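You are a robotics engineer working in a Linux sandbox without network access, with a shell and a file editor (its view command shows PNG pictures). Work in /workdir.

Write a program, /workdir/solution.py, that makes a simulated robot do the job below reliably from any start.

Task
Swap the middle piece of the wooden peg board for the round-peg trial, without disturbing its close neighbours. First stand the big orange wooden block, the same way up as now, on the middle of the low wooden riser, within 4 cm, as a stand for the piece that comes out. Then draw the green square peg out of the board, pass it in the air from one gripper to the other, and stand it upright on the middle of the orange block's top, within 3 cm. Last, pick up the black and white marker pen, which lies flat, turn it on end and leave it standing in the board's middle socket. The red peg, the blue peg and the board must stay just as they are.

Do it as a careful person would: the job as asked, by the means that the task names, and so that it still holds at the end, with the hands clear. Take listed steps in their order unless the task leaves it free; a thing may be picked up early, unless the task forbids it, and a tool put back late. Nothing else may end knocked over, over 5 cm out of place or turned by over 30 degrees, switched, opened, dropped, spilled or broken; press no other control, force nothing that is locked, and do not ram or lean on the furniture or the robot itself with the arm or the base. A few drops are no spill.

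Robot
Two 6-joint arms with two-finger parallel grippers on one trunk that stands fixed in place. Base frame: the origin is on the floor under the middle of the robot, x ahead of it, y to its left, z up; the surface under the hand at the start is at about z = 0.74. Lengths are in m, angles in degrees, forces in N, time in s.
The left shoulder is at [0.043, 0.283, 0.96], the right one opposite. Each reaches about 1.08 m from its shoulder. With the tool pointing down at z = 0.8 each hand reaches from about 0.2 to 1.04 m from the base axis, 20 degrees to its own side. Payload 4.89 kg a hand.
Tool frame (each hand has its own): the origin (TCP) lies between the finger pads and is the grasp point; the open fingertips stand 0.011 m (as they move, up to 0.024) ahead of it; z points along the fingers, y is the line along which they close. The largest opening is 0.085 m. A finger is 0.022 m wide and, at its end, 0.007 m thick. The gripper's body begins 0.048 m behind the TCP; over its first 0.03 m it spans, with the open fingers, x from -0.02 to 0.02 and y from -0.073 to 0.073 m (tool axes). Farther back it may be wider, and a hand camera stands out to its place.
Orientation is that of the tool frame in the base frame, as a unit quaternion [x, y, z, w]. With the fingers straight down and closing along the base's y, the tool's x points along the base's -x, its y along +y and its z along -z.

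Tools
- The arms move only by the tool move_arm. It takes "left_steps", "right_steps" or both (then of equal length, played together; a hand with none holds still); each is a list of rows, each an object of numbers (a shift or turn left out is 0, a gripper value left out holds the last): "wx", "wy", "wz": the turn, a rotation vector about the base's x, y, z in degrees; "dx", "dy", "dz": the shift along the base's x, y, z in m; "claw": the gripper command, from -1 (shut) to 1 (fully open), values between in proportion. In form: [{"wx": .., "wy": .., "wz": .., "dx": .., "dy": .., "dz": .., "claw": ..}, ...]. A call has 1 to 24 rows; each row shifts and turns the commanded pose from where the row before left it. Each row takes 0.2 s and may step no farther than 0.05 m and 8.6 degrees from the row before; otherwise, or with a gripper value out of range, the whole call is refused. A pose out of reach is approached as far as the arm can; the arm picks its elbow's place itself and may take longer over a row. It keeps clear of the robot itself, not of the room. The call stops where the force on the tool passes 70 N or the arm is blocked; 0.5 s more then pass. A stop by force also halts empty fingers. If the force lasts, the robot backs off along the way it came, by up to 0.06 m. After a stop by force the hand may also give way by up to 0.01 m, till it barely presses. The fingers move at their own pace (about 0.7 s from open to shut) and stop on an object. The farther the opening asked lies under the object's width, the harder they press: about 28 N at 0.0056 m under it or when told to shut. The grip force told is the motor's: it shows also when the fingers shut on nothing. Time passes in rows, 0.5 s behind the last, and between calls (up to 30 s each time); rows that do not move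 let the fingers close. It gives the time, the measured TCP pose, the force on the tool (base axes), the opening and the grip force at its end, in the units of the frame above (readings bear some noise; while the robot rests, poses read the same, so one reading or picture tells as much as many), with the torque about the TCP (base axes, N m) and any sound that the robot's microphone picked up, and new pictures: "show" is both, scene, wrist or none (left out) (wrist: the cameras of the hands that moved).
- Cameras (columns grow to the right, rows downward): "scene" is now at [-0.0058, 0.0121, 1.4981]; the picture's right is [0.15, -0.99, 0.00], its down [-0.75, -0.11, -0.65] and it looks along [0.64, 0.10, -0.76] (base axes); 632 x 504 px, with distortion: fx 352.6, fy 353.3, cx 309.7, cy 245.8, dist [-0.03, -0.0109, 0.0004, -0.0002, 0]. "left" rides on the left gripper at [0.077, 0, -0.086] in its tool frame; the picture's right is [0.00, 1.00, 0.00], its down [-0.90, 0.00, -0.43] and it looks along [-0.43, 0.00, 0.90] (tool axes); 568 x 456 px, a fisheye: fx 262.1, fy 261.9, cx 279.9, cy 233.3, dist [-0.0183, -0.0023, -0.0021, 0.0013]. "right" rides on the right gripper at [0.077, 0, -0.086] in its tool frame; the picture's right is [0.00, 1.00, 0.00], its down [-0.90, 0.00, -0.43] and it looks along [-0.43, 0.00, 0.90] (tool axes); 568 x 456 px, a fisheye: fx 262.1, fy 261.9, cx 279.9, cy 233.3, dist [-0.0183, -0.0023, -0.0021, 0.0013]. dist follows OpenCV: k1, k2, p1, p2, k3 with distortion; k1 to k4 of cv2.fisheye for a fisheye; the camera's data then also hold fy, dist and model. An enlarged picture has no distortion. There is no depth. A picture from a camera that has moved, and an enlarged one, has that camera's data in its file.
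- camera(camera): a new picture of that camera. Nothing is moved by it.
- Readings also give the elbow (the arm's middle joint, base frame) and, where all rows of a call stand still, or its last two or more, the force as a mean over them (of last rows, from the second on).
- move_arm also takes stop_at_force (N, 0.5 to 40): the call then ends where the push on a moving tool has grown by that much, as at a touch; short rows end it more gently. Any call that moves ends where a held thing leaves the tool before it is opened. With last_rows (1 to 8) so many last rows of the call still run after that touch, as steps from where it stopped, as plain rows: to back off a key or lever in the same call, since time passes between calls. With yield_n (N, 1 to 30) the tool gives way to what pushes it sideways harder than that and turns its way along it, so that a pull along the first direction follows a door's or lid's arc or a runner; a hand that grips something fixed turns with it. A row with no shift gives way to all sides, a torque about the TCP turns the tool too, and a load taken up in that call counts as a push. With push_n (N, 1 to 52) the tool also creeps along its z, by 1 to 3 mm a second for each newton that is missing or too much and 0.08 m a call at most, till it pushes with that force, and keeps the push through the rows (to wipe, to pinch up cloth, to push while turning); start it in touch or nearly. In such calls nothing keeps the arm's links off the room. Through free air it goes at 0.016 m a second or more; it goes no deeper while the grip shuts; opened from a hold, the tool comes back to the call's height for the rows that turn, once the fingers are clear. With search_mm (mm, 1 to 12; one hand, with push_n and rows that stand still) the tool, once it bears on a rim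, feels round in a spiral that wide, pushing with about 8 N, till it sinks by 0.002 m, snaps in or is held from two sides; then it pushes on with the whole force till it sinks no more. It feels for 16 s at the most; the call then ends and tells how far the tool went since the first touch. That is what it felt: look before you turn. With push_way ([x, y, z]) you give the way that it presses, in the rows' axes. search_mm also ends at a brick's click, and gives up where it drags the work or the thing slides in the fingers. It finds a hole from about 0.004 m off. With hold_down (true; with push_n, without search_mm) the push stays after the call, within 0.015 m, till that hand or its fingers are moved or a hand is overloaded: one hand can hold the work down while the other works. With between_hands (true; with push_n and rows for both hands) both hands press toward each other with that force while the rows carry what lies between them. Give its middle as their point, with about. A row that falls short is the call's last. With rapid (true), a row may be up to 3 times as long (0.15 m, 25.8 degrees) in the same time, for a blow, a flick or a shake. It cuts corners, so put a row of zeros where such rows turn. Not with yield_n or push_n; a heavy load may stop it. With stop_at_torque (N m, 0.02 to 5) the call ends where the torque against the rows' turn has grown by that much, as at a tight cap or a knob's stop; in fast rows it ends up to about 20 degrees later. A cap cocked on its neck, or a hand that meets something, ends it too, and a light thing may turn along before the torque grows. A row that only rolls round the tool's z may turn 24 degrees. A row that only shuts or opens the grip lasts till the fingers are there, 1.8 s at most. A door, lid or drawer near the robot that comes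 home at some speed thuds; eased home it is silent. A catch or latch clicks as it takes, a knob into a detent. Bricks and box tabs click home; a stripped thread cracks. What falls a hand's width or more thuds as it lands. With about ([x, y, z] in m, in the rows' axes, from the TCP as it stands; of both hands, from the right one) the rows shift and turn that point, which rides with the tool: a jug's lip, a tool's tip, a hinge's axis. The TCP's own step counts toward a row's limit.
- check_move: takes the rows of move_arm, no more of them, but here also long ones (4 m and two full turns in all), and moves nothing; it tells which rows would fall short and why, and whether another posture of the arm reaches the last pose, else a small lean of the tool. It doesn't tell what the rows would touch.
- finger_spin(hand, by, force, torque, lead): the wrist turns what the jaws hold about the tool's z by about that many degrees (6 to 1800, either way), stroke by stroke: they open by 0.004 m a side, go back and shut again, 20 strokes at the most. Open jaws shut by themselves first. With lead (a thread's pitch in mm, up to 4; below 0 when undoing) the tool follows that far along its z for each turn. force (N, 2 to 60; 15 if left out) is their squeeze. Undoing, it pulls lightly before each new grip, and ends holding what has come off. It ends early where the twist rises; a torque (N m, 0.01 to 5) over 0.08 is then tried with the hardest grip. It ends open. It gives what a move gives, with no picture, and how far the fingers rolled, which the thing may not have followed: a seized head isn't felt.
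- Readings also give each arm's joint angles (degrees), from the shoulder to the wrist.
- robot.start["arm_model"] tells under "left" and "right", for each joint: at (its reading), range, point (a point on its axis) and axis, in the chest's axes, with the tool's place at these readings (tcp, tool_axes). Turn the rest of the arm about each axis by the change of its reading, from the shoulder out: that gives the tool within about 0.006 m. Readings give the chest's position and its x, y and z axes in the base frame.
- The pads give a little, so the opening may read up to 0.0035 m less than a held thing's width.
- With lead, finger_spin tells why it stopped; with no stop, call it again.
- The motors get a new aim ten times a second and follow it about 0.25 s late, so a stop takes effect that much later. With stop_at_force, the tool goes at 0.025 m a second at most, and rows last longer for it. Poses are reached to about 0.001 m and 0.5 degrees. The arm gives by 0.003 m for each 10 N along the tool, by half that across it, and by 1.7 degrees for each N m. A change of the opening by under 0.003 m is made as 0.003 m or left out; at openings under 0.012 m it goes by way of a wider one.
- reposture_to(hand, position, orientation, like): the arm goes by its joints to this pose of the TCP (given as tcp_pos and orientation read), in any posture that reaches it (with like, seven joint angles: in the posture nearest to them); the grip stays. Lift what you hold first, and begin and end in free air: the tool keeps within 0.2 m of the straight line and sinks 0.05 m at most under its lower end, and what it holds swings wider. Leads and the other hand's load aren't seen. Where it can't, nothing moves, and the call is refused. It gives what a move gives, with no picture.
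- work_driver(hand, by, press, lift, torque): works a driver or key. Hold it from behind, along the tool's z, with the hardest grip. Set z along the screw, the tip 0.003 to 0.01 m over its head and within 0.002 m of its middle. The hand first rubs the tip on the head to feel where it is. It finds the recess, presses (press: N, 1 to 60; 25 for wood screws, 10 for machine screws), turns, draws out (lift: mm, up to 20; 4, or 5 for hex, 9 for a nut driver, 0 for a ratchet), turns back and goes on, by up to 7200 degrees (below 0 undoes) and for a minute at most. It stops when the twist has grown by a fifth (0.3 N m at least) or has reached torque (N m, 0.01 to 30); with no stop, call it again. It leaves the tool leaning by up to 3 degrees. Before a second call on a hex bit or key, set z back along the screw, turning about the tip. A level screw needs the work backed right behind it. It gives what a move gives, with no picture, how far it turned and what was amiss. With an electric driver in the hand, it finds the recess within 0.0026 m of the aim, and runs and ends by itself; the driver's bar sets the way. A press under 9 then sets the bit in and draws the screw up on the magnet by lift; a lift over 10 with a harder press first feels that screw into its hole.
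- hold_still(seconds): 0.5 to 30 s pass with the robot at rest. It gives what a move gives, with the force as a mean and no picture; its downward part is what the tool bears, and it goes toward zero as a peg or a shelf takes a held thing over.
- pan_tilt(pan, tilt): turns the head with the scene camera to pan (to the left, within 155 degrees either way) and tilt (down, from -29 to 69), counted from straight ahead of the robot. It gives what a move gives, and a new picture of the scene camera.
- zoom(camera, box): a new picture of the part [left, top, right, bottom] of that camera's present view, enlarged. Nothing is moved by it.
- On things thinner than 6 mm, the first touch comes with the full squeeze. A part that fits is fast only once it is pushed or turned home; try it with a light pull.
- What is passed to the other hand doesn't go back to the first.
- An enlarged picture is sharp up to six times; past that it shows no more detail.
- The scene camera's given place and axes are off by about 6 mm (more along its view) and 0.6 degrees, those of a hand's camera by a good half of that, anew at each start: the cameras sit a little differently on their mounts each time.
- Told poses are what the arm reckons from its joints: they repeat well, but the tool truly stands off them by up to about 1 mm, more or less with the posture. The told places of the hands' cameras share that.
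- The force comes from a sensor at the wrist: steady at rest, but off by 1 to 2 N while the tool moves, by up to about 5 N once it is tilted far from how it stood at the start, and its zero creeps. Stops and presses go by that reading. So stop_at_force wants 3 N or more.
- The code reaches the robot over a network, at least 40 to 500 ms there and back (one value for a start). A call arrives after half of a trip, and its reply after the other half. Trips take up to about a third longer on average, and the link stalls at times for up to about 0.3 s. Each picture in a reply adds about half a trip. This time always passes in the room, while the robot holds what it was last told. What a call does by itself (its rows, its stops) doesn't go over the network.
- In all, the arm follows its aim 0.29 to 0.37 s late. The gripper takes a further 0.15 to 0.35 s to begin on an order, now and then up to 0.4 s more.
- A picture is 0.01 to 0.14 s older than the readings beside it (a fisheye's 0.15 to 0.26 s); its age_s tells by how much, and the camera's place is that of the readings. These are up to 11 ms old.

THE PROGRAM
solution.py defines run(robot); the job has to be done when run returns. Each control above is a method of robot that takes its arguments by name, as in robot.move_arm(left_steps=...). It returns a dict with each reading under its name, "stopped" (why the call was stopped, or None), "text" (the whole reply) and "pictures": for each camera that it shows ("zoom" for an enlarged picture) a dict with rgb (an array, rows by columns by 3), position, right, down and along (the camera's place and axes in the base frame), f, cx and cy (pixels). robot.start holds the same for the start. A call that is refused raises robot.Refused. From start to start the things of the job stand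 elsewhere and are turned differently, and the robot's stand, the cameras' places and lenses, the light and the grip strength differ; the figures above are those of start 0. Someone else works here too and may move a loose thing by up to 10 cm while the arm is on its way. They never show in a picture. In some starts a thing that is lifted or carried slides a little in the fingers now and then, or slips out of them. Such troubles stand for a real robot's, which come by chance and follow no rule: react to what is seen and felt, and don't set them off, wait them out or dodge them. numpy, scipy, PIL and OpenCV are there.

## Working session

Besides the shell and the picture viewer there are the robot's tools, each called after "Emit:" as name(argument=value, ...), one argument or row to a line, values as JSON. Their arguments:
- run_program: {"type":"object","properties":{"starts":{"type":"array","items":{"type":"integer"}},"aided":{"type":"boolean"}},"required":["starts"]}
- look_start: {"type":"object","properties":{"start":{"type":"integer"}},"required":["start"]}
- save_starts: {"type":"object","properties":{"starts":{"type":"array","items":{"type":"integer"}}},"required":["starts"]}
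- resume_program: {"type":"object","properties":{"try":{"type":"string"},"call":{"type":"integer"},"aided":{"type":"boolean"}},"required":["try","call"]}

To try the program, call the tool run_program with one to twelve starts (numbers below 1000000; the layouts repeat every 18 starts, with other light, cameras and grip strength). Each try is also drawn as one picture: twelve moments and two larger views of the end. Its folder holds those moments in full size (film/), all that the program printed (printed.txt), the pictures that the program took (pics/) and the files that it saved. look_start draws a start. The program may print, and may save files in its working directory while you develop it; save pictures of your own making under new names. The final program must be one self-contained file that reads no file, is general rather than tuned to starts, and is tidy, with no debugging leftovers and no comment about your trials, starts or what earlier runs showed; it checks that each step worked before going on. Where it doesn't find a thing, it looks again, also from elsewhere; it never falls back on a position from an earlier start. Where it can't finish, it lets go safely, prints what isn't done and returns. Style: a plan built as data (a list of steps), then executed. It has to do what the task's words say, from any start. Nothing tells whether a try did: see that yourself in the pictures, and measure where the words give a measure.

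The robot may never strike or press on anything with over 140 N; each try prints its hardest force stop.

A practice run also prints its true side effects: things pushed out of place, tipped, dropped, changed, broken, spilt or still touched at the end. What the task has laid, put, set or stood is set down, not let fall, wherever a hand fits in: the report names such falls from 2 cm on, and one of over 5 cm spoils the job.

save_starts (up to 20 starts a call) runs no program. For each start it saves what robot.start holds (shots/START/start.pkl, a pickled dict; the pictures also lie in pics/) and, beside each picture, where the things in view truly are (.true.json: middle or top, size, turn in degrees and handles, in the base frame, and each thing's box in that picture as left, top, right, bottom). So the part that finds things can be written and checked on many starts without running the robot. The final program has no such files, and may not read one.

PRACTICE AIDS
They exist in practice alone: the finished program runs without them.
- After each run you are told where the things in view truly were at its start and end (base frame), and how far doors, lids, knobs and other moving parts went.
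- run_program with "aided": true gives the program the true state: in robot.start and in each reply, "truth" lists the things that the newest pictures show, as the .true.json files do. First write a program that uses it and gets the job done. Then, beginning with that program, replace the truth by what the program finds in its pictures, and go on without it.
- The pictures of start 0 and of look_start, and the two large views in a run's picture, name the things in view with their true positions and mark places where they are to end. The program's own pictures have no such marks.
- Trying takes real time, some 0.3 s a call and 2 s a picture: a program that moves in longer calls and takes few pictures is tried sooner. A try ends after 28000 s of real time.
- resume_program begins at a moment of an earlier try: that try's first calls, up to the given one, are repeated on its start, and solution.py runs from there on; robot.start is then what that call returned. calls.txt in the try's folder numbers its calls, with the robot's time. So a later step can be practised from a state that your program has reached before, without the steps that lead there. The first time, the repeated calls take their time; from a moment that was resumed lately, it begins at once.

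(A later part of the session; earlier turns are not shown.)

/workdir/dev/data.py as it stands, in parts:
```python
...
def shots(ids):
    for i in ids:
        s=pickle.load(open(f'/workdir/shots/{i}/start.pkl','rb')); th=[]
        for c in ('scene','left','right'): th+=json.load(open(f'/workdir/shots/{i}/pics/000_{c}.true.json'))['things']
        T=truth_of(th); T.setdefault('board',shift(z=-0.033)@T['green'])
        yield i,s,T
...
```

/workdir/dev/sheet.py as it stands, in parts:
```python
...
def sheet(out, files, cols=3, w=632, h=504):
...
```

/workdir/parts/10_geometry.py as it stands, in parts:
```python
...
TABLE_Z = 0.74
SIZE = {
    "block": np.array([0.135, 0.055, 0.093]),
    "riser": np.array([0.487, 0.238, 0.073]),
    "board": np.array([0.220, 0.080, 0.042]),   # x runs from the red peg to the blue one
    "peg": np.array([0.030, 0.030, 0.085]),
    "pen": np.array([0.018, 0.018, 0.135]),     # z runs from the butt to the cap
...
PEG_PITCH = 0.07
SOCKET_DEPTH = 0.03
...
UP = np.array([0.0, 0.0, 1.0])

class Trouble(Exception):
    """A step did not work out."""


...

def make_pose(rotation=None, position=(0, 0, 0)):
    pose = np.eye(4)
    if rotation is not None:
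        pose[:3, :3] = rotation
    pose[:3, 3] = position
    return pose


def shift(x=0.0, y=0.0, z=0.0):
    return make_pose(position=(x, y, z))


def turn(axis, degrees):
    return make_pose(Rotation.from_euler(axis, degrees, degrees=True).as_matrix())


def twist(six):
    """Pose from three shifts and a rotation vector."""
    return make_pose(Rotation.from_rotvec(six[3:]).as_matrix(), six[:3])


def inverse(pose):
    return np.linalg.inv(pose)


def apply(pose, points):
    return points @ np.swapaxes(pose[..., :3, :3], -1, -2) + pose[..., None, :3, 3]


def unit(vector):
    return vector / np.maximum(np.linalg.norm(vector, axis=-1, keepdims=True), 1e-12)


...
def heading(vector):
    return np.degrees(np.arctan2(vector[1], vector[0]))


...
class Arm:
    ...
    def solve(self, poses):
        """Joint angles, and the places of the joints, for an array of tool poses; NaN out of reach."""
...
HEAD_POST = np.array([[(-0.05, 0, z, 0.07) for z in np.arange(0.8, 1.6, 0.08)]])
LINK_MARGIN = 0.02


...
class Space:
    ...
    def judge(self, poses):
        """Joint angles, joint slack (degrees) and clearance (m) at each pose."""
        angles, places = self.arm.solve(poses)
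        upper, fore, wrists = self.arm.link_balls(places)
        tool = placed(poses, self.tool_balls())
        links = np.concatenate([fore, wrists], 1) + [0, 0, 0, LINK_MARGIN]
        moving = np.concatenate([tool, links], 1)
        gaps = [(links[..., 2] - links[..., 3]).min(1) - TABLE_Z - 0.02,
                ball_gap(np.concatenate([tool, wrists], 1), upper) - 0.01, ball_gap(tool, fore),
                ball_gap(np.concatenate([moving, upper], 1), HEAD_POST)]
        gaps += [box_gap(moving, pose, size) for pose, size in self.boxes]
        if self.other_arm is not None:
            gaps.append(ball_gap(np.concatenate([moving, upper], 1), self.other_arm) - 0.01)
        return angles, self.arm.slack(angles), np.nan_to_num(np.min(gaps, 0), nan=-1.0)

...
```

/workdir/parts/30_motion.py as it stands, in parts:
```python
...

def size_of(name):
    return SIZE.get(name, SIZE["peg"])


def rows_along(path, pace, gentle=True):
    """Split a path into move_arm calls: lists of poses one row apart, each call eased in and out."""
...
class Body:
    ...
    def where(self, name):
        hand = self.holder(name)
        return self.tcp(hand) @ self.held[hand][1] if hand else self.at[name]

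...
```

View /workdir/dev/sheet.png

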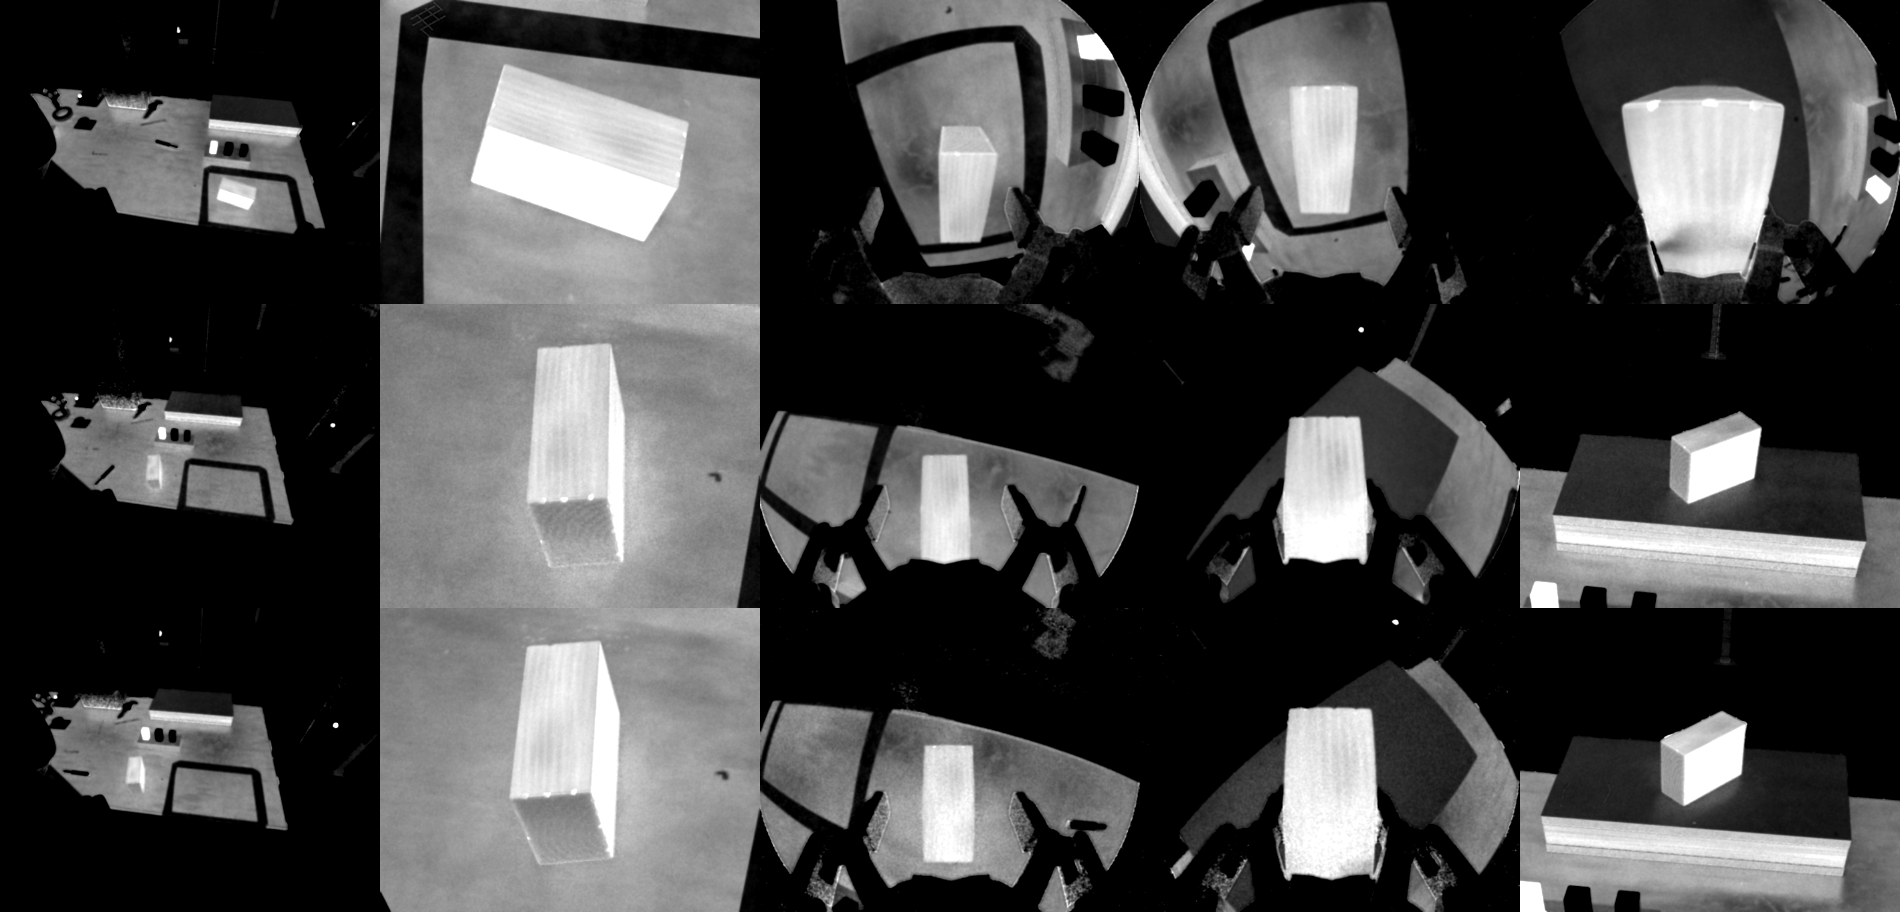

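```bash
cd /workdir; cat > parts/20_vision.py <<'E'
# ---------------------------------------------------------------- pictures

def ramp(values, low, high):
    return np.clip((values - low) / (high - low), 0, 1)


# How much a pixel looks like a colour, from log(red / green), log(green / blue) and log brightness,
# each taken relative to the wood of the table.
COLOURS = {
    "red": lambda a, b, v: ramp(a - b, 0.45, 0.8) * ramp(a, 0.1, 0.35),
    "green": lambda a, b, v: ramp(-a, 0.32, 0.55) * ramp(b - a, 0.0, 0.3),
    "blue": lambda a, b, v: ramp(-b, 0.58, 0.8) * ramp(-a, 0.2, 0.35),
    "orange": lambda a, b, v: ramp(a, -0.01, 0.12) * ramp(b - a, -0.45, -0.2),
    "pale": lambda a, b, v: ramp(-a - b, 0.15, 0.35) * ramp(a + b, -0.68, -0.55) * ramp(v, -0.3, 0.0),
    "white": lambda a, b, v: ramp(-a - b, 0.1, 0.5) * ramp(v, -0.55, -0.1) * ramp(-np.abs(a + 0.2), -0.35, -0.2),
    "black": lambda a, b, v: ramp(-v, 0.25, 0.7) * ramp(-a - b, -0.1, 0.25) * ramp(-np.abs(a + 0.15), -0.45, -0.3),
}


@dataclass
class Camera:
    """What has been learnt about one camera: how it sits on its mount, and the table's tone in it."""
    name: str
    mount: np.ndarray = field(default_factory=lambda: np.eye(4))
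    wood: np.ndarray = None

    def doubt(self):
        """The likely error of the told place (m) and axes (rad)."""
        return np.repeat([0.006, 0.011] if self.name == "scene" else [0.0035, 0.006], 3)


class View:
    """One picture, with the geometry of its camera."""

    def __init__(self, picture, camera):
        self.camera, self.lens = camera, picture
        self.told = make_pose(np.c_[picture["right"], picture["down"], picture["along"]], picture["position"])
        self.rgb = cv2.GaussianBlur(picture["rgb"].astype(np.float32), (0, 0), 0.7)
        logs = np.log(self.rgb + 8)
        tones = np.dstack([logs[..., 0] - logs[..., 1], logs[..., 1] - logs[..., 2], logs.mean(2)])
        woody = (np.abs(tones[..., 0] - 0.3) < 0.2) & (np.abs(tones[..., 1] - 0.55) < 0.25) & (tones[..., 2] > 3.8)
        wood = np.median(tones[woody], 0) if woody.any() else np.array([0.27, 0.5, 4.8])
        if camera.wood is None:
            camera.wood = wood
        self.tones = tones - np.r_[camera.wood[:2], wood[2]].astype(np.float32)
        self.maps = {}

    def pose(self):
        return self.told @ self.camera.mount

    def pixels(self, points):
        """Pixels of points given in the camera's frame, and whether they fall inside the picture."""
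        lens = self.lens
        radius = np.maximum(np.hypot(points[..., 0], points[..., 1]), 1e-9)
        if lens.get("model") == "fisheye":
            angle = np.arctan2(radius, points[..., 2])
            spread = angle * np.polyval([*lens["dist"][::-1], 1], angle * angle)
            seen = angle < 1.05
        else:
            slope = radius / np.maximum(points[..., 2], 1e-6)
            seen = slope < 1.4
            slope = np.minimum(slope, 1.4)
            spread = slope * np.polyval([*lens.get("dist", (0, 0))[1::-1], 1], slope * slope)
        pixels = points[..., :2] * (spread / radius)[..., None] * [lens["f"], lens.get("fy", lens["f"])]
        pixels += [lens["cx"], lens["cy"]]
        height, width = self.rgb.shape[:2]
        return pixels, seen & (pixels > 1).all(-1) & (pixels < [width - 2, height - 2]).all(-1)

    def likeness(self, colour):
        if colour not in self.maps:
            self.maps[colour] = COLOURS[colour](*np.moveaxis(self.tones, 2, 0)).astype(np.float32)
        return self.maps[colour]

    def colour_at(self, colour, points):
        """Likeness to a colour at points of the camera's frame, and whether they are in the picture."""
        pixels, seen = self.pixels(points)
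        index = np.where(seen[..., None], np.rint(pixels), 0).astype(int)
        return self.likeness(colour)[index[..., 1], index[..., 0]] * seen, seen


def sample(image, pixels):
    """Interpolated image values at an array of pixels."""
    flat = pixels.reshape(len(pixels), -1, 2).astype(np.float32)
    values = cv2.remap(image, flat, None, cv2.INTER_LINEAR, borderMode=cv2.BORDER_REPLICATE)
    return values.reshape(*pixels.shape[:-1], *image.shape[2:])


# ---------------------------------------------------------------- how the things look

class BoxShape:
    """A box with rounded edges; the faces named by their normals have its colour."""

    def __init__(self, colour, size, centre=(0, 0, 0), rounding=0.0, faces="x+ x- y+ y- z+ z-", footless=False):
        self.colour, self.rounding = colour, rounding
        half, rows = np.asarray(size) / 2 - rounding, []
        for (first, second, along), one, two in product(((0, 1, 2), (0, 2, 1), (1, 2, 0)), (-1, 1), (-1, 1)):
            painted = ["xyz"[axis] + "-+"[sign > 0] in faces for axis, sign in ((first, one), (second, two))]
            if not any(painted) or (footless and second == 2 and two < 0):
                continue
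            count = int(np.clip(half[along] / half.max() * 12, 4, 12))
            for share in np.linspace(-1, 1, 2 * count + 1)[1::2] * 0.92:
                tangent, normal1, normal2 = np.eye(3)[[along, first, second]] * [[1], [one], [two]]
                rows.append((centre + half * (normal1 + normal2 + share * tangent), tangent, normal1, normal2, painted))
        self.points, self.tangents, self.normals1, self.normals2, self.painted = map(np.array, zip(*rows))

    def outline(self, eyes):
        """Points on the edges, their outward directions, and which of them bound the colour, for each eye."""
        rays = self.points - eyes[:, None]
        shows1 = ((rays * self.normals1).sum(2) < 0) & self.painted[:, 0]
        shows2 = ((rays * self.normals2).sum(2) < 0) & self.painted[:, 1]
        outward = unit(np.cross(self.tangents, rays))
        outward *= np.sign((outward * np.where(shows1[..., None], self.normals2, self.normals1)).sum(2))[..., None]
        return self.points + self.rounding * outward, outward, shows1 ^ shows2


class RodShape:
    """A stretch of a round rod along z; an end is 'free', or a 'ring' where the colour changes."""

    def __init__(self, colour, radius, low, high, ends):
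        self.colour, self.radius, self.ends = colour, radius, list(zip((low, high), (-1, 1), ends))
        count = max(2, round((high - low) / 0.007))
        self.heights = np.linspace(low, high, 2 * count + 1)[1::2]

    def outline(self, eyes):
        near = unit(eyes * [1, 1, 0])[:, None]
        side = np.cross(UP, near)
        bulge = np.minimum(self.radius / np.linalg.norm(eyes[:, :2], axis=1), 0.9)[:, None, None]
        points, outward = [], []
        for sign in (-1, 1):
            radial = sign * np.sqrt(1 - bulge ** 2) * side + bulge * near
            points.append(self.radius * radial + self.heights[:, None] * UP)
            outward.append(np.broadcast_to(radial, points[-1].shape))
        angles = np.radians([-40, -14, 14, 40])[:, None]
        for height, sign, kind in self.ends:
            far_rim = (sign * (eyes[:, 2] - height) > 0) & (kind == "free")
            radial = np.where(far_rim, -1, 1)[:, None, None] * np.cos(angles) * near + np.sin(angles) * side
            points.append(self.radius * radial + height * UP)
            across = unit(np.cross(np.cross(UP, radial), points[-1] - eyes[:, None]))
            outward.append(across * np.sign(sign * across[..., 2:]))
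        points = np.concatenate(points, 1)
        return points, np.concatenate(outward, 1), np.ones(points.shape[:2], bool)


def peg_in_board(colour, place):
    height = SIZE["peg"][2] - SOCKET_DEPTH
    centre = (place * PEG_PITCH, 0, (SIZE["board"][2] + height) / 2)
    return BoxShape(colour, (*SIZE["peg"][:2], height), centre, 0.0015, footless=True)


@dataclass
class Look:
    """The coloured shapes of a thing, inner points that must show their colour, and the step of a search."""
    shapes: list
    probes: list
    step: float
    symmetry: int       # degrees of turn about z after which it looks the same


PEG_TOP = SIZE["board"][2] / 2 + SIZE["peg"][2] - SOCKET_DEPTH
LOOKS = {
    "block": Look([BoxShape("orange", SIZE["block"], rounding=0.001, faces="y+ y- z+ z-")],
                  [("orange", (x, y, z)) for x, y, z in ((0, 0, 0.03), (-0.045, -0.018, 0.04), (0.045, 0.018, 0.04),
                                                         (-0.045, 0.018, 0.04), (0.045, -0.018, 0.04))], 0.007, 180),
    "riser": Look([BoxShape("pale", SIZE["riser"], faces="z+")],
                  [("pale", (x, y, SIZE["riser"][2] / 2)) for x, y in product((0, -0.22, 0.22), (0, -0.1, 0.1))],
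                  0.014, 180),
    "board": Look([peg_in_board("red", -1), peg_in_board("blue", 1)],
                  [("red", (-PEG_PITCH, 0, PEG_TOP - 0.015)), ("blue", (PEG_PITCH, 0, PEG_TOP - 0.015))], 0.006, 360),
    "green": Look([BoxShape("green", SIZE["peg"], rounding=0.0015)],
                  [("green", (0, 0, z)) for z in (0.0, 0.03, -0.03)], 0.005, 90),
    "pen": Look([RodShape("black", 0.0085, -0.0675, -0.0590, ("free", "ring")),
                 RodShape("white", 0.0085, -0.0590, 0.0185, ("ring", "ring")),
                 RodShape("black", 0.0090, 0.0185, 0.0675, ("ring", "free"))],
                [("white", (0, 0, 0)), ("white", (0, 0, -0.045)), ("black", (0, 0, 0.032)), ("black", (0, 0, 0.056))],
                0.004, 360),
}


# ---------------------------------------------------------------- fitting a thing to pictures

def outline_score(look, poses, view, reach):
    """For each pose: how well the colours end at the outline, probed this far (m) to both sides of it."""
    to_camera = inverse(view.pose()) @ poses
    eyes = inverse(to_camera)[:, :3, 3]
    reach = np.maximum(reach, 1.3 * np.linalg.norm(eyes, axis=1) / view.lens["f"])[:, None, None]
    total, count = 0, 0
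    for shape in look.shapes:
        points, outward, bounds = shape.outline(eyes)
        inside, _ = view.colour_at(shape.colour, apply(to_camera, points - reach * outward))
        outside, seen = view.colour_at(shape.colour, apply(to_camera, points + reach * outward))
        total = total + (inside * (1 - outside) * seen * bounds).sum(1)
        count = count + bounds.sum(1)
    return total / np.maximum(count, 1)


def probe_score(probes, poses, view):
    to_camera = inverse(view.pose()) @ poses
    return np.mean([view.colour_at(colour, to_camera[:, :3] @ [*point, 1])[0] for colour, point in probes], 0)


def nudged(pose, axes, changes):
    """Poses that differ from one by rows of three shifts and a rotation vector, along the given axes."""
    changes = np.atleast_2d(changes)
    poses = np.tile(pose, (len(changes), 1, 1))
    poses[:, :3, 3] += changes[:, :3] @ axes.T
    poses[:, :3, :3] = Rotation.from_rotvec(changes[:, 3:] @ axes.T).as_matrix() @ pose[:3, :3]
    return poses


def climb(look, pose, views, axes, spread):
    """Random search round a pose, closing in, for the best outline."""
    random = np.random.default_rng(0)
    for scale in (1.0, 0.6, 0.35, 0.2):
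        poses = nudged(pose, axes, np.vstack([np.zeros(6), random.normal(size=(220, 6)) * spread * scale]))
        scores = np.mean([outline_score(look, poses, view, look.step * max(scale, 0.4)) for view in views], 0)
        pose = poses[np.argmax(scores)]
    return pose, scores.max()


@dataclass
class Edges:
    """Outline points of a thing, and the edges in one picture that they belong to."""
    view: View
    points: np.ndarray
    pixels: np.ndarray
    normals: np.ndarray
    weights: np.ndarray

    def misses(self, pose, mount=None):
        """Signed distances in pixels from the outline at a pose to the edges."""
        camera = self.view.told @ (self.view.camera.mount if mount is None else mount)
        return ((self.view.pixels(apply(inverse(camera) @ pose, self.points))[0] - self.pixels) * self.normals).sum(1)

    def grain(self, pose):
        """How many pixels an outline may miss by and still be right."""
        return max(0.7, 0.0004 * self.view.lens["f"] / np.linalg.norm(self.view.told[:3, 3] - pose[:3, 3]))


def find_edges(look, pose, view, reach):
    """Look across the outline, up to the reach (m), for the sharpest step out of each shape's colour."""
    to_camera = inverse(view.pose()) @ pose
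    eye = inverse(to_camera)[None, :3, 3]
    span = max(2.5, reach * view.lens["f"] / np.linalg.norm(eye))
    offsets = np.arange(-np.ceil(span) - 3, np.ceil(span) + 3.5, 0.5)
    found = []
    for shape in look.shapes:
        points, outward, bounds = (part[0] for part in shape.outline(eye))
        pixels, seen = view.pixels(apply(to_camera, points))
        normals = unit(view.pixels(apply(to_camera, points + 1e-4 * outward))[0] - pixels)
        keep = bounds & seen
        if not keep.any():
            continue
        points, pixels, normals = points[keep], pixels[keep], normals[keep]
        sideways = normals[:, None, None, ::-1] * [1, -1] * np.array([-1.5, 0, 1.5])[:, None]
        comb = pixels[:, None, None] + offsets[:, None, None] * normals[:, None, None] + sideways
        rgb, like = sample(view.rgb, comb).mean(2), sample(view.likeness(shape.colour), comb).mean(2)
        change = rgb[:, 7:-5] - rgb[:, 5:-7]
        grey = change.mean(2)
        step = np.sqrt(grey ** 2 + 9 * ((change - grey[..., None]) ** 2).sum(2))
        leaves = np.clip(like[:, :-12] * (1.15 - like[:, 12:]), 0, 1)
        merit = step * leaves * np.exp(-0.5 * (offsets[6:-6] / span) ** 2)
        rows, peak = np.arange(len(points)), merit.argmax(1)
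        for _ in range(3):
            around = np.clip(peak[:, None] + [-1, 0, 1], 0, step.shape[1] - 1)
            peak = around[rows, step[rows[:, None], around].argmax(1)]
        before, at, after = step[rows[:, None], np.clip(peak[:, None] + [-1, 0, 1], 0, step.shape[1] - 1)].T
        fine = np.clip(0.5 * (after - before) / np.maximum(2 * at - before - after, 1e-6), -0.5, 0.5)
        distance = offsets[6:-6][peak] + 0.5 * fine
        weights = ramp(at, 1.5, 5) * ramp(leaves[rows, peak], 0.1, 0.4)
        found.append((points, pixels + distance[:, None] * normals, normals, weights))
    if not found:
        return Edges(view, np.zeros((0, 3)), np.zeros((0, 2)), np.zeros((0, 2)), np.zeros(0))
    return Edges(view, *map(np.concatenate, zip(*found)))


def least_misses(misses, size, weights):
    """Robust Gauss-Newton over unknowns that are scaled to be of size one beforehand."""
    values = np.zeros(size)
    for limit in (6.0, 4.0, 2.5, 1.5, 1.5):
        now = misses(values)
        slopes = np.array([(misses(values + 1e-3 * row) - now) / 1e-3 for row in np.eye(size)])
        trust = weights / (1 + (now / limit) ** 2) ** 2
        values -= np.linalg.solve(slopes * trust @ slopes.T + np.eye(size), slopes @ (trust * now) + values)
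    return values


@dataclass
class Fit:
    pose: np.ndarray
    match: float        # the share of the outline that lies on edges
    edges: list


def align(look, pose, views, axes, freedom):
    """Pull the outline onto the edges; freedom tells how far the pose may go along and about the axes."""
    start, now = pose, pose
    for reach in (0.6 * look.step, 0.3 * look.step, 0.2 * look.step):
        edges = [find_edges(look, now, view, reach) for view in views]
        grains = [e.grain(now) for e in edges]

        def misses(values):
            moved = nudged(start, axes, values * freedom)[0]
            return np.concatenate([e.misses(moved) / grain for e, grain in zip(edges, grains)])

        values = least_misses(misses, 6, np.concatenate([e.weights for e in edges]))
        now = nudged(start, axes, values * freedom)[0]
    whole = sum(shape.outline(inverse(inverse(view.pose()) @ now)[None, :3, 3])[2].sum()
                for shape in look.shapes for view in views)
    on_edge = np.concatenate([e.weights for e in edges]) * (np.abs(misses(values)) < 2)
    return Fit(now, on_edge.sum() / max(whole, 1), edges)


RESTING = np.array([0.02, 0.02, 0.0005, 0.002, 0.002, 0.3])
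UNSURE_HEIGHT = np.array([0.02, 0.02, 0.006, 0.01, 0.01, 0.3])
IN_FINGERS = np.array([0.012, 0.001, 0.012, 0.01, 0.2, 0.01])


def search(name, view, seats, freedom=RESTING):
    """The best fit of a thing anywhere on the seats: (posture, height of its middle, places to try)."""
    look, starts = LOOKS[name], []
    yaw_step = np.degrees(2.4 * look.step / max(size_of(name)))
    for posture, height, places in seats:
        poses = np.tile(posture, (len(places), 1, 1))
        poses[:, :3, 3] = np.c_[places, np.full(len(places), height)]
        period = look.symmetry if posture[2, 2] > 0.5 else 360 if name == "pen" else 180
        turns = Rotation.from_euler("z", np.arange(0, period, yaw_step), degrees=True).as_matrix()
        if name != "board":
            poses = poses[probe_score(look.probes[:1], poses, view) > 0.4]
        hopeful = []
        for rotation in turns:
            poses[:, :3, :3] = rotation @ posture[:3, :3]
            scores = probe_score(look.probes, poses, view)
            order = np.argsort(-scores)[:250]
            hopeful.append((scores[order], poses[order]))
        scores, poses = map(np.concatenate, zip(*hopeful))
        poses = poses[np.argsort(-scores)[:min(3000, (scores > 0.45).sum())]]
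        if len(poses):
            starts += list(zip(outline_score(look, poses, view, look.step), poses))
    starts.sort(key=lambda start: -start[0])
    chosen = []
    for _, pose in starts[:300]:
        if len(chosen) < 5 and all(np.abs(pose[:3, 3] - other[:3, 3]).max() > 1.6 * look.step
                                   or np.abs(pose[:3, :3] - other[:3, :3]).max() > 0.4 for other in chosen):
            chosen.append(pose)
    spread = np.r_[look.step, look.step, 0, 0, 0, np.radians(yaw_step)] * 0.8
    fits = []
    for pose in chosen:
        pose, score = climb(look, pose, [view], np.eye(3), spread)
        fit = align(look, pose, [view], np.eye(3), freedom)
        fits.append((fit.match + score, fit))
    return max(fits, key=lambda pair: pair[0])[1] if fits else None


def calibrate(board, edges):
    """Adjust the board's pose and the mounts of all cameras that saw it, together; returns the pose."""
    cameras = list({e.view.camera.name: e.view.camera for e in edges}.values())
    grains = [e.grain(board) for e in edges]

    def unpack(values):
        mounts = {camera.name: twist(six * camera.doubt()) for camera, six in zip(cameras, values[6:].reshape(-1, 6))}
        return nudged(board, np.eye(3), values[:6] * RESTING)[0], mounts

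    def misses(values):
        pose, mounts = unpack(values)
        return np.concatenate([e.misses(pose, mounts[e.view.camera.name]) / grain for e, grain in zip(edges, grains)])

    weights = 0.25 * np.concatenate([e.weights for e in edges])
    pose, mounts = unpack(least_misses(misses, 6 + 6 * len(cameras), weights))
    for camera in cameras:
        camera.mount = mounts[camera.name]
    return pose


E
python3 - <<'E'
p='/workdir/parts/30_motion.py'; s=open(p).read()
t='''def size_of(name):
    return SIZE.get(name, SIZE["peg"])


'''
s=s.replace(t,''); open(p,'w').write(s)
p='/workdir/parts/10_geometry.py'; s=open(p).read()
s=s.replace('''class Trouble(Exception):''',t+'''class Trouble(Exception):''')
s=s.replace('''LINK_MARGIN = 0.02
''','''BASE_PLATE = (shift(0.02, 0, 0.76), np.array([0.31, 1.16, 0.08]))
LINK_MARGIN = 0.02
''').replace('''for pose, size in self.boxes]
        if self.other_arm''','''for pose, size in [*self.boxes, BASE_PLATE]]
        if self.other_arm''')
open(p,'w').write(s)
E
cat > dev/lib.py <<'E'
exec(open('/workdir/parts/10_geometry.py').read()); exec(open('/workdir/parts/20_vision.py').read()); exec(open('/workdir/dev/data.py').read())
import time,sys
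from PIL import Image
np.set_printoptions(suppress=True,precision=2,linewidth=200)
def grid(step,x=(0.2,1.15),y=(-0.6,0.85)):
    return np.array(np.meshgrid(np.arange(*x,step),np.arange(*y,step))).reshape(2,-1).T
def table_seat(n):
    if n=='pen': return (turn('y',90),TABLE_Z+0.009,grid(0.004))
    return (np.eye(4),TABLE_Z+size_of(n)[2]/2,grid(LOOKS[n].step))
def err(n,P,T):
    if n=='pen': a=heading(P[:3,2])-heading(T[:3,2]); per=360
    else: a=heading(P[:3,0])-heading(T[:3,0]); per=LOOKS[n].symmetry
    return np.r_[(P[:3,3]-T[:3,3])*1000,(a+per/2)%per-per/2]
def draw(view,look,pose,edges=None,scale=1,crop=None):
    im=cv2.resize(view.lens['rgb'],None,fx=scale,fy=scale,interpolation=cv2.INTER_CUBIC).copy()
    tc=inverse(view.pose())@pose; allp=[]
    for sh in look.shapes:
        p,o,b=(x[0] for x in sh.outline(inverse(tc)[None,:3,3])); uv,seen=view.pixels(apply(tc,p))
        for u in uv[b&seen]: cv2.circle(im,tuple(((u+.5)*scale).astype(int)),1,(0,255,255),-1); allp.append((u+.5)*scale)
    if edges is not None:
        for u,w in zip(edges.pixels,edges.weights):
            if w>0.3: cv2.circle(im,tuple(((u+.5)*scale).astype(int)),1,(255,0,255),-1)
    if crop and allp:
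        a=np.array(allp); c=(a.min(0)+a.max(0))/2; r=(a.max(0)-a.min(0)).max()*0.65+5
        M=np.array([[crop/2/r,0,crop/2-c[0]*crop/2/r],[0,crop/2/r,crop/2-c[1]*crop/2/r]]); im=cv2.warpAffine(im,M,(crop,crop),flags=cv2.INTER_AREA)
    return im
def tile(ims,cols,name='/workdir/dev/sheet.png'):
    h=max(i.shape[0] for i in ims); w=max(i.shape[1] for i in ims)
    W=np.zeros((h*((len(ims)+cols-1)//cols),w*cols,3),np.uint8)
    for k,i in enumerate(ims): W[h*(k//cols):h*(k//cols)+i.shape[0],w*(k%cols):w*(k%cols)+i.shape[1]]=i
    Image.fromarray(W).save(name)
E
cat > dev/t_scene.py <<'E'
exec(open('/workdir/dev/lib.py').read())
for i,s,T in shots(map(int,sys.argv[1:])):
    v=View(s['pictures']['scene'],Camera('scene')); out=f'{i:3d}'
    for n in ('board','riser','block','pen'):
        t=time.time(); f=search(n,v,[table_seat(n)],UNSURE_HEIGHT)
        out+=f' | {n} '+('none' if f is None else f'{err(n,f.pose,T[n]).round()} {f.match:.2f} {time.time()-t:.1f}s')
    print(out,flush=True)
E
python3 dev/t_scene.py $(seq 0 17)
```

```text
  0 | board [ 1.  3. -3. -1.] 1.00 2.2s | riser [-0.  2. -7. -0.] 1.00 0.2s | block [ 3.  2. -7. -0.] 1.00 0.5s | pen [ -40. -847.    4.  -95.] 0.53 2.5s
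  1 | board [-2.  7. -2.  0.] 1.00 2.5s | riser [ 3. 11. -5.  1.] 1.00 0.3s | block [ 2.  3. -5.  1.] 1.00 0.5s | pen [   5. -661.    2.  -12.] 0.54 2.8s
  2 | board [ 1. -6.  1. -1.] 1.00 2.7s | riser [  2. -10.   1.  -0.] 0.92 0.4s | block [ 6. -4. -6. -1.] 1.00 0.6s | pen [10. -6. -2. -2.] 0.85 2.6s
  3 | board [-0.  7. -6.  0.] 1.00 2.8s | riser [-5.  5. -2. -0.] 0.76 0.4s | block [-2.  7. -5.  1.] 1.00 0.6s | pen [ 108. -943.   -1.  -18.] 0.39 3.0s
  4 | board [ 2.  5. -1. -0.] 1.00 2.7s | riser [3. 5. 1. 0.] 1.00 0.4s | block [ 5.  3. -7.  0.] 1.00 0.6s | pen [ 2.  2. -1.  0.] 0.82 2.7s
  5 | board [ 0. 11.  2. -0.] 1.00 2.7s | riser [ 2. 12.  4.  0.] 1.00 0.3s | block [ 4.  9. -5. -0.] 1.00 0.5s | pen [ 3. 12. -0.  0.] 0.83 2.6s
  6 | board [ 5. 12. -3. -1.] 1.00 2.3s | riser [ 8. 13. -7.  0.] 1.00 0.3s | block [10. 11. -8. -0.] 1.00 0.5s | pen [718.  88.   1.  91.] 0.56 2.6s
  7 | board [11. -2. -5.  1.] 1.00 2.4s | riser [ 5. -5.  2. -0.] 0.64 0.3s | block [ 5. -3. -0.  0.] 0.99 0.5s | pen [ 611. -665.   -1.   41.] 0.61 2.3s
  8 | board [15. 14. -4.  2.] 1.00 2.6s | riser [10. 17.  1.  1.] 0.74 0.3s | block [10.  9.  0.  1.] 1.00 0.5s | pen [ 700. -736.   -2.  109.] 0.61 2.9s
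  9 | board [10. 14. -5.  0.] 0.96 2.7s | riser [10. 19. -4.  1.] 0.94 0.4s | block [12. 12. -7.  0.] 1.00 0.4s | pen [ 4. 14. -2.  1.] 0.83 2.0s
 10 | board [-5. -5. -0. -2.] 1.00 2.3s | riser [-9. -6.  4.  0.] 0.91 0.2s | block [-4. -4. -4. -1.] 1.00 0.4s | pen [ 713. -270.    0.  136.] 0.63 2.0s
 11 | board [-8. -9. -6. -1.] 0.96 2.7s | riser [ -9. -11.  -8.   0.] 0.94 0.4s | block [-7. -7. -6. -0.] 0.99 0.5s | pen [-5. -7. -5. -1.] 0.95 1.6s
 12 | board [21.  9. -3. -0.] 1.00 2.6s | riser [28. 12. -4. -1.] 0.74 0.4s | block [18.  9. -1.  0.] 1.00 0.6s | pen [19.  7.  1. -2.] 0.69 3.1s
 13 | board [  0.  -6. -11.   1.] 1.00 2.7s | riser [-12.  -8.  -2.   1.] 0.76 0.3s | block [  3.  -7. -12.   0.] 0.88 0.5s | pen [ 408. -726.   -3.  132.] 0.65 2.7s
 14 | board [ 19. -13.  -2.   0.] 1.00 2.0s | riser [ 16. -19.   3.  -0.] 0.79 0.2s | block [ 15. -12.  -1.  -0.] 1.00 0.4s | pen [ 306. -708.    6. -153.] 0.58 2.2s
 15 | board [ 6.  7. -1.  1.] 1.00 2.8s | riser [5. 8. 2. 1.] 0.63 0.6s | block [ 4.  6. -1.  1.] 0.97 0.6s | pen [ 153. -978.   -1.  139.] 0.65 2.7s
 16 | board [ 7. -5. -7.  1.] 1.00 2.5s | riser [ 6. -6. -5.  1.] 0.88 0.3s | block [ 9. -5. -8. -0.] 1.00 0.6s | pen [ 4. -9. -4. -0.] 0.84 2.2s
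 17 | board [ 4.  4. -9.  1.] 1.00 2.1s | riser [-0.  4. -5.  1.] 0.85 0.4s | block [-1.  1. -4.  0.] 1.00 0.7s | pen [-1. -0. -3. -0.] 0.83 3.4s
```

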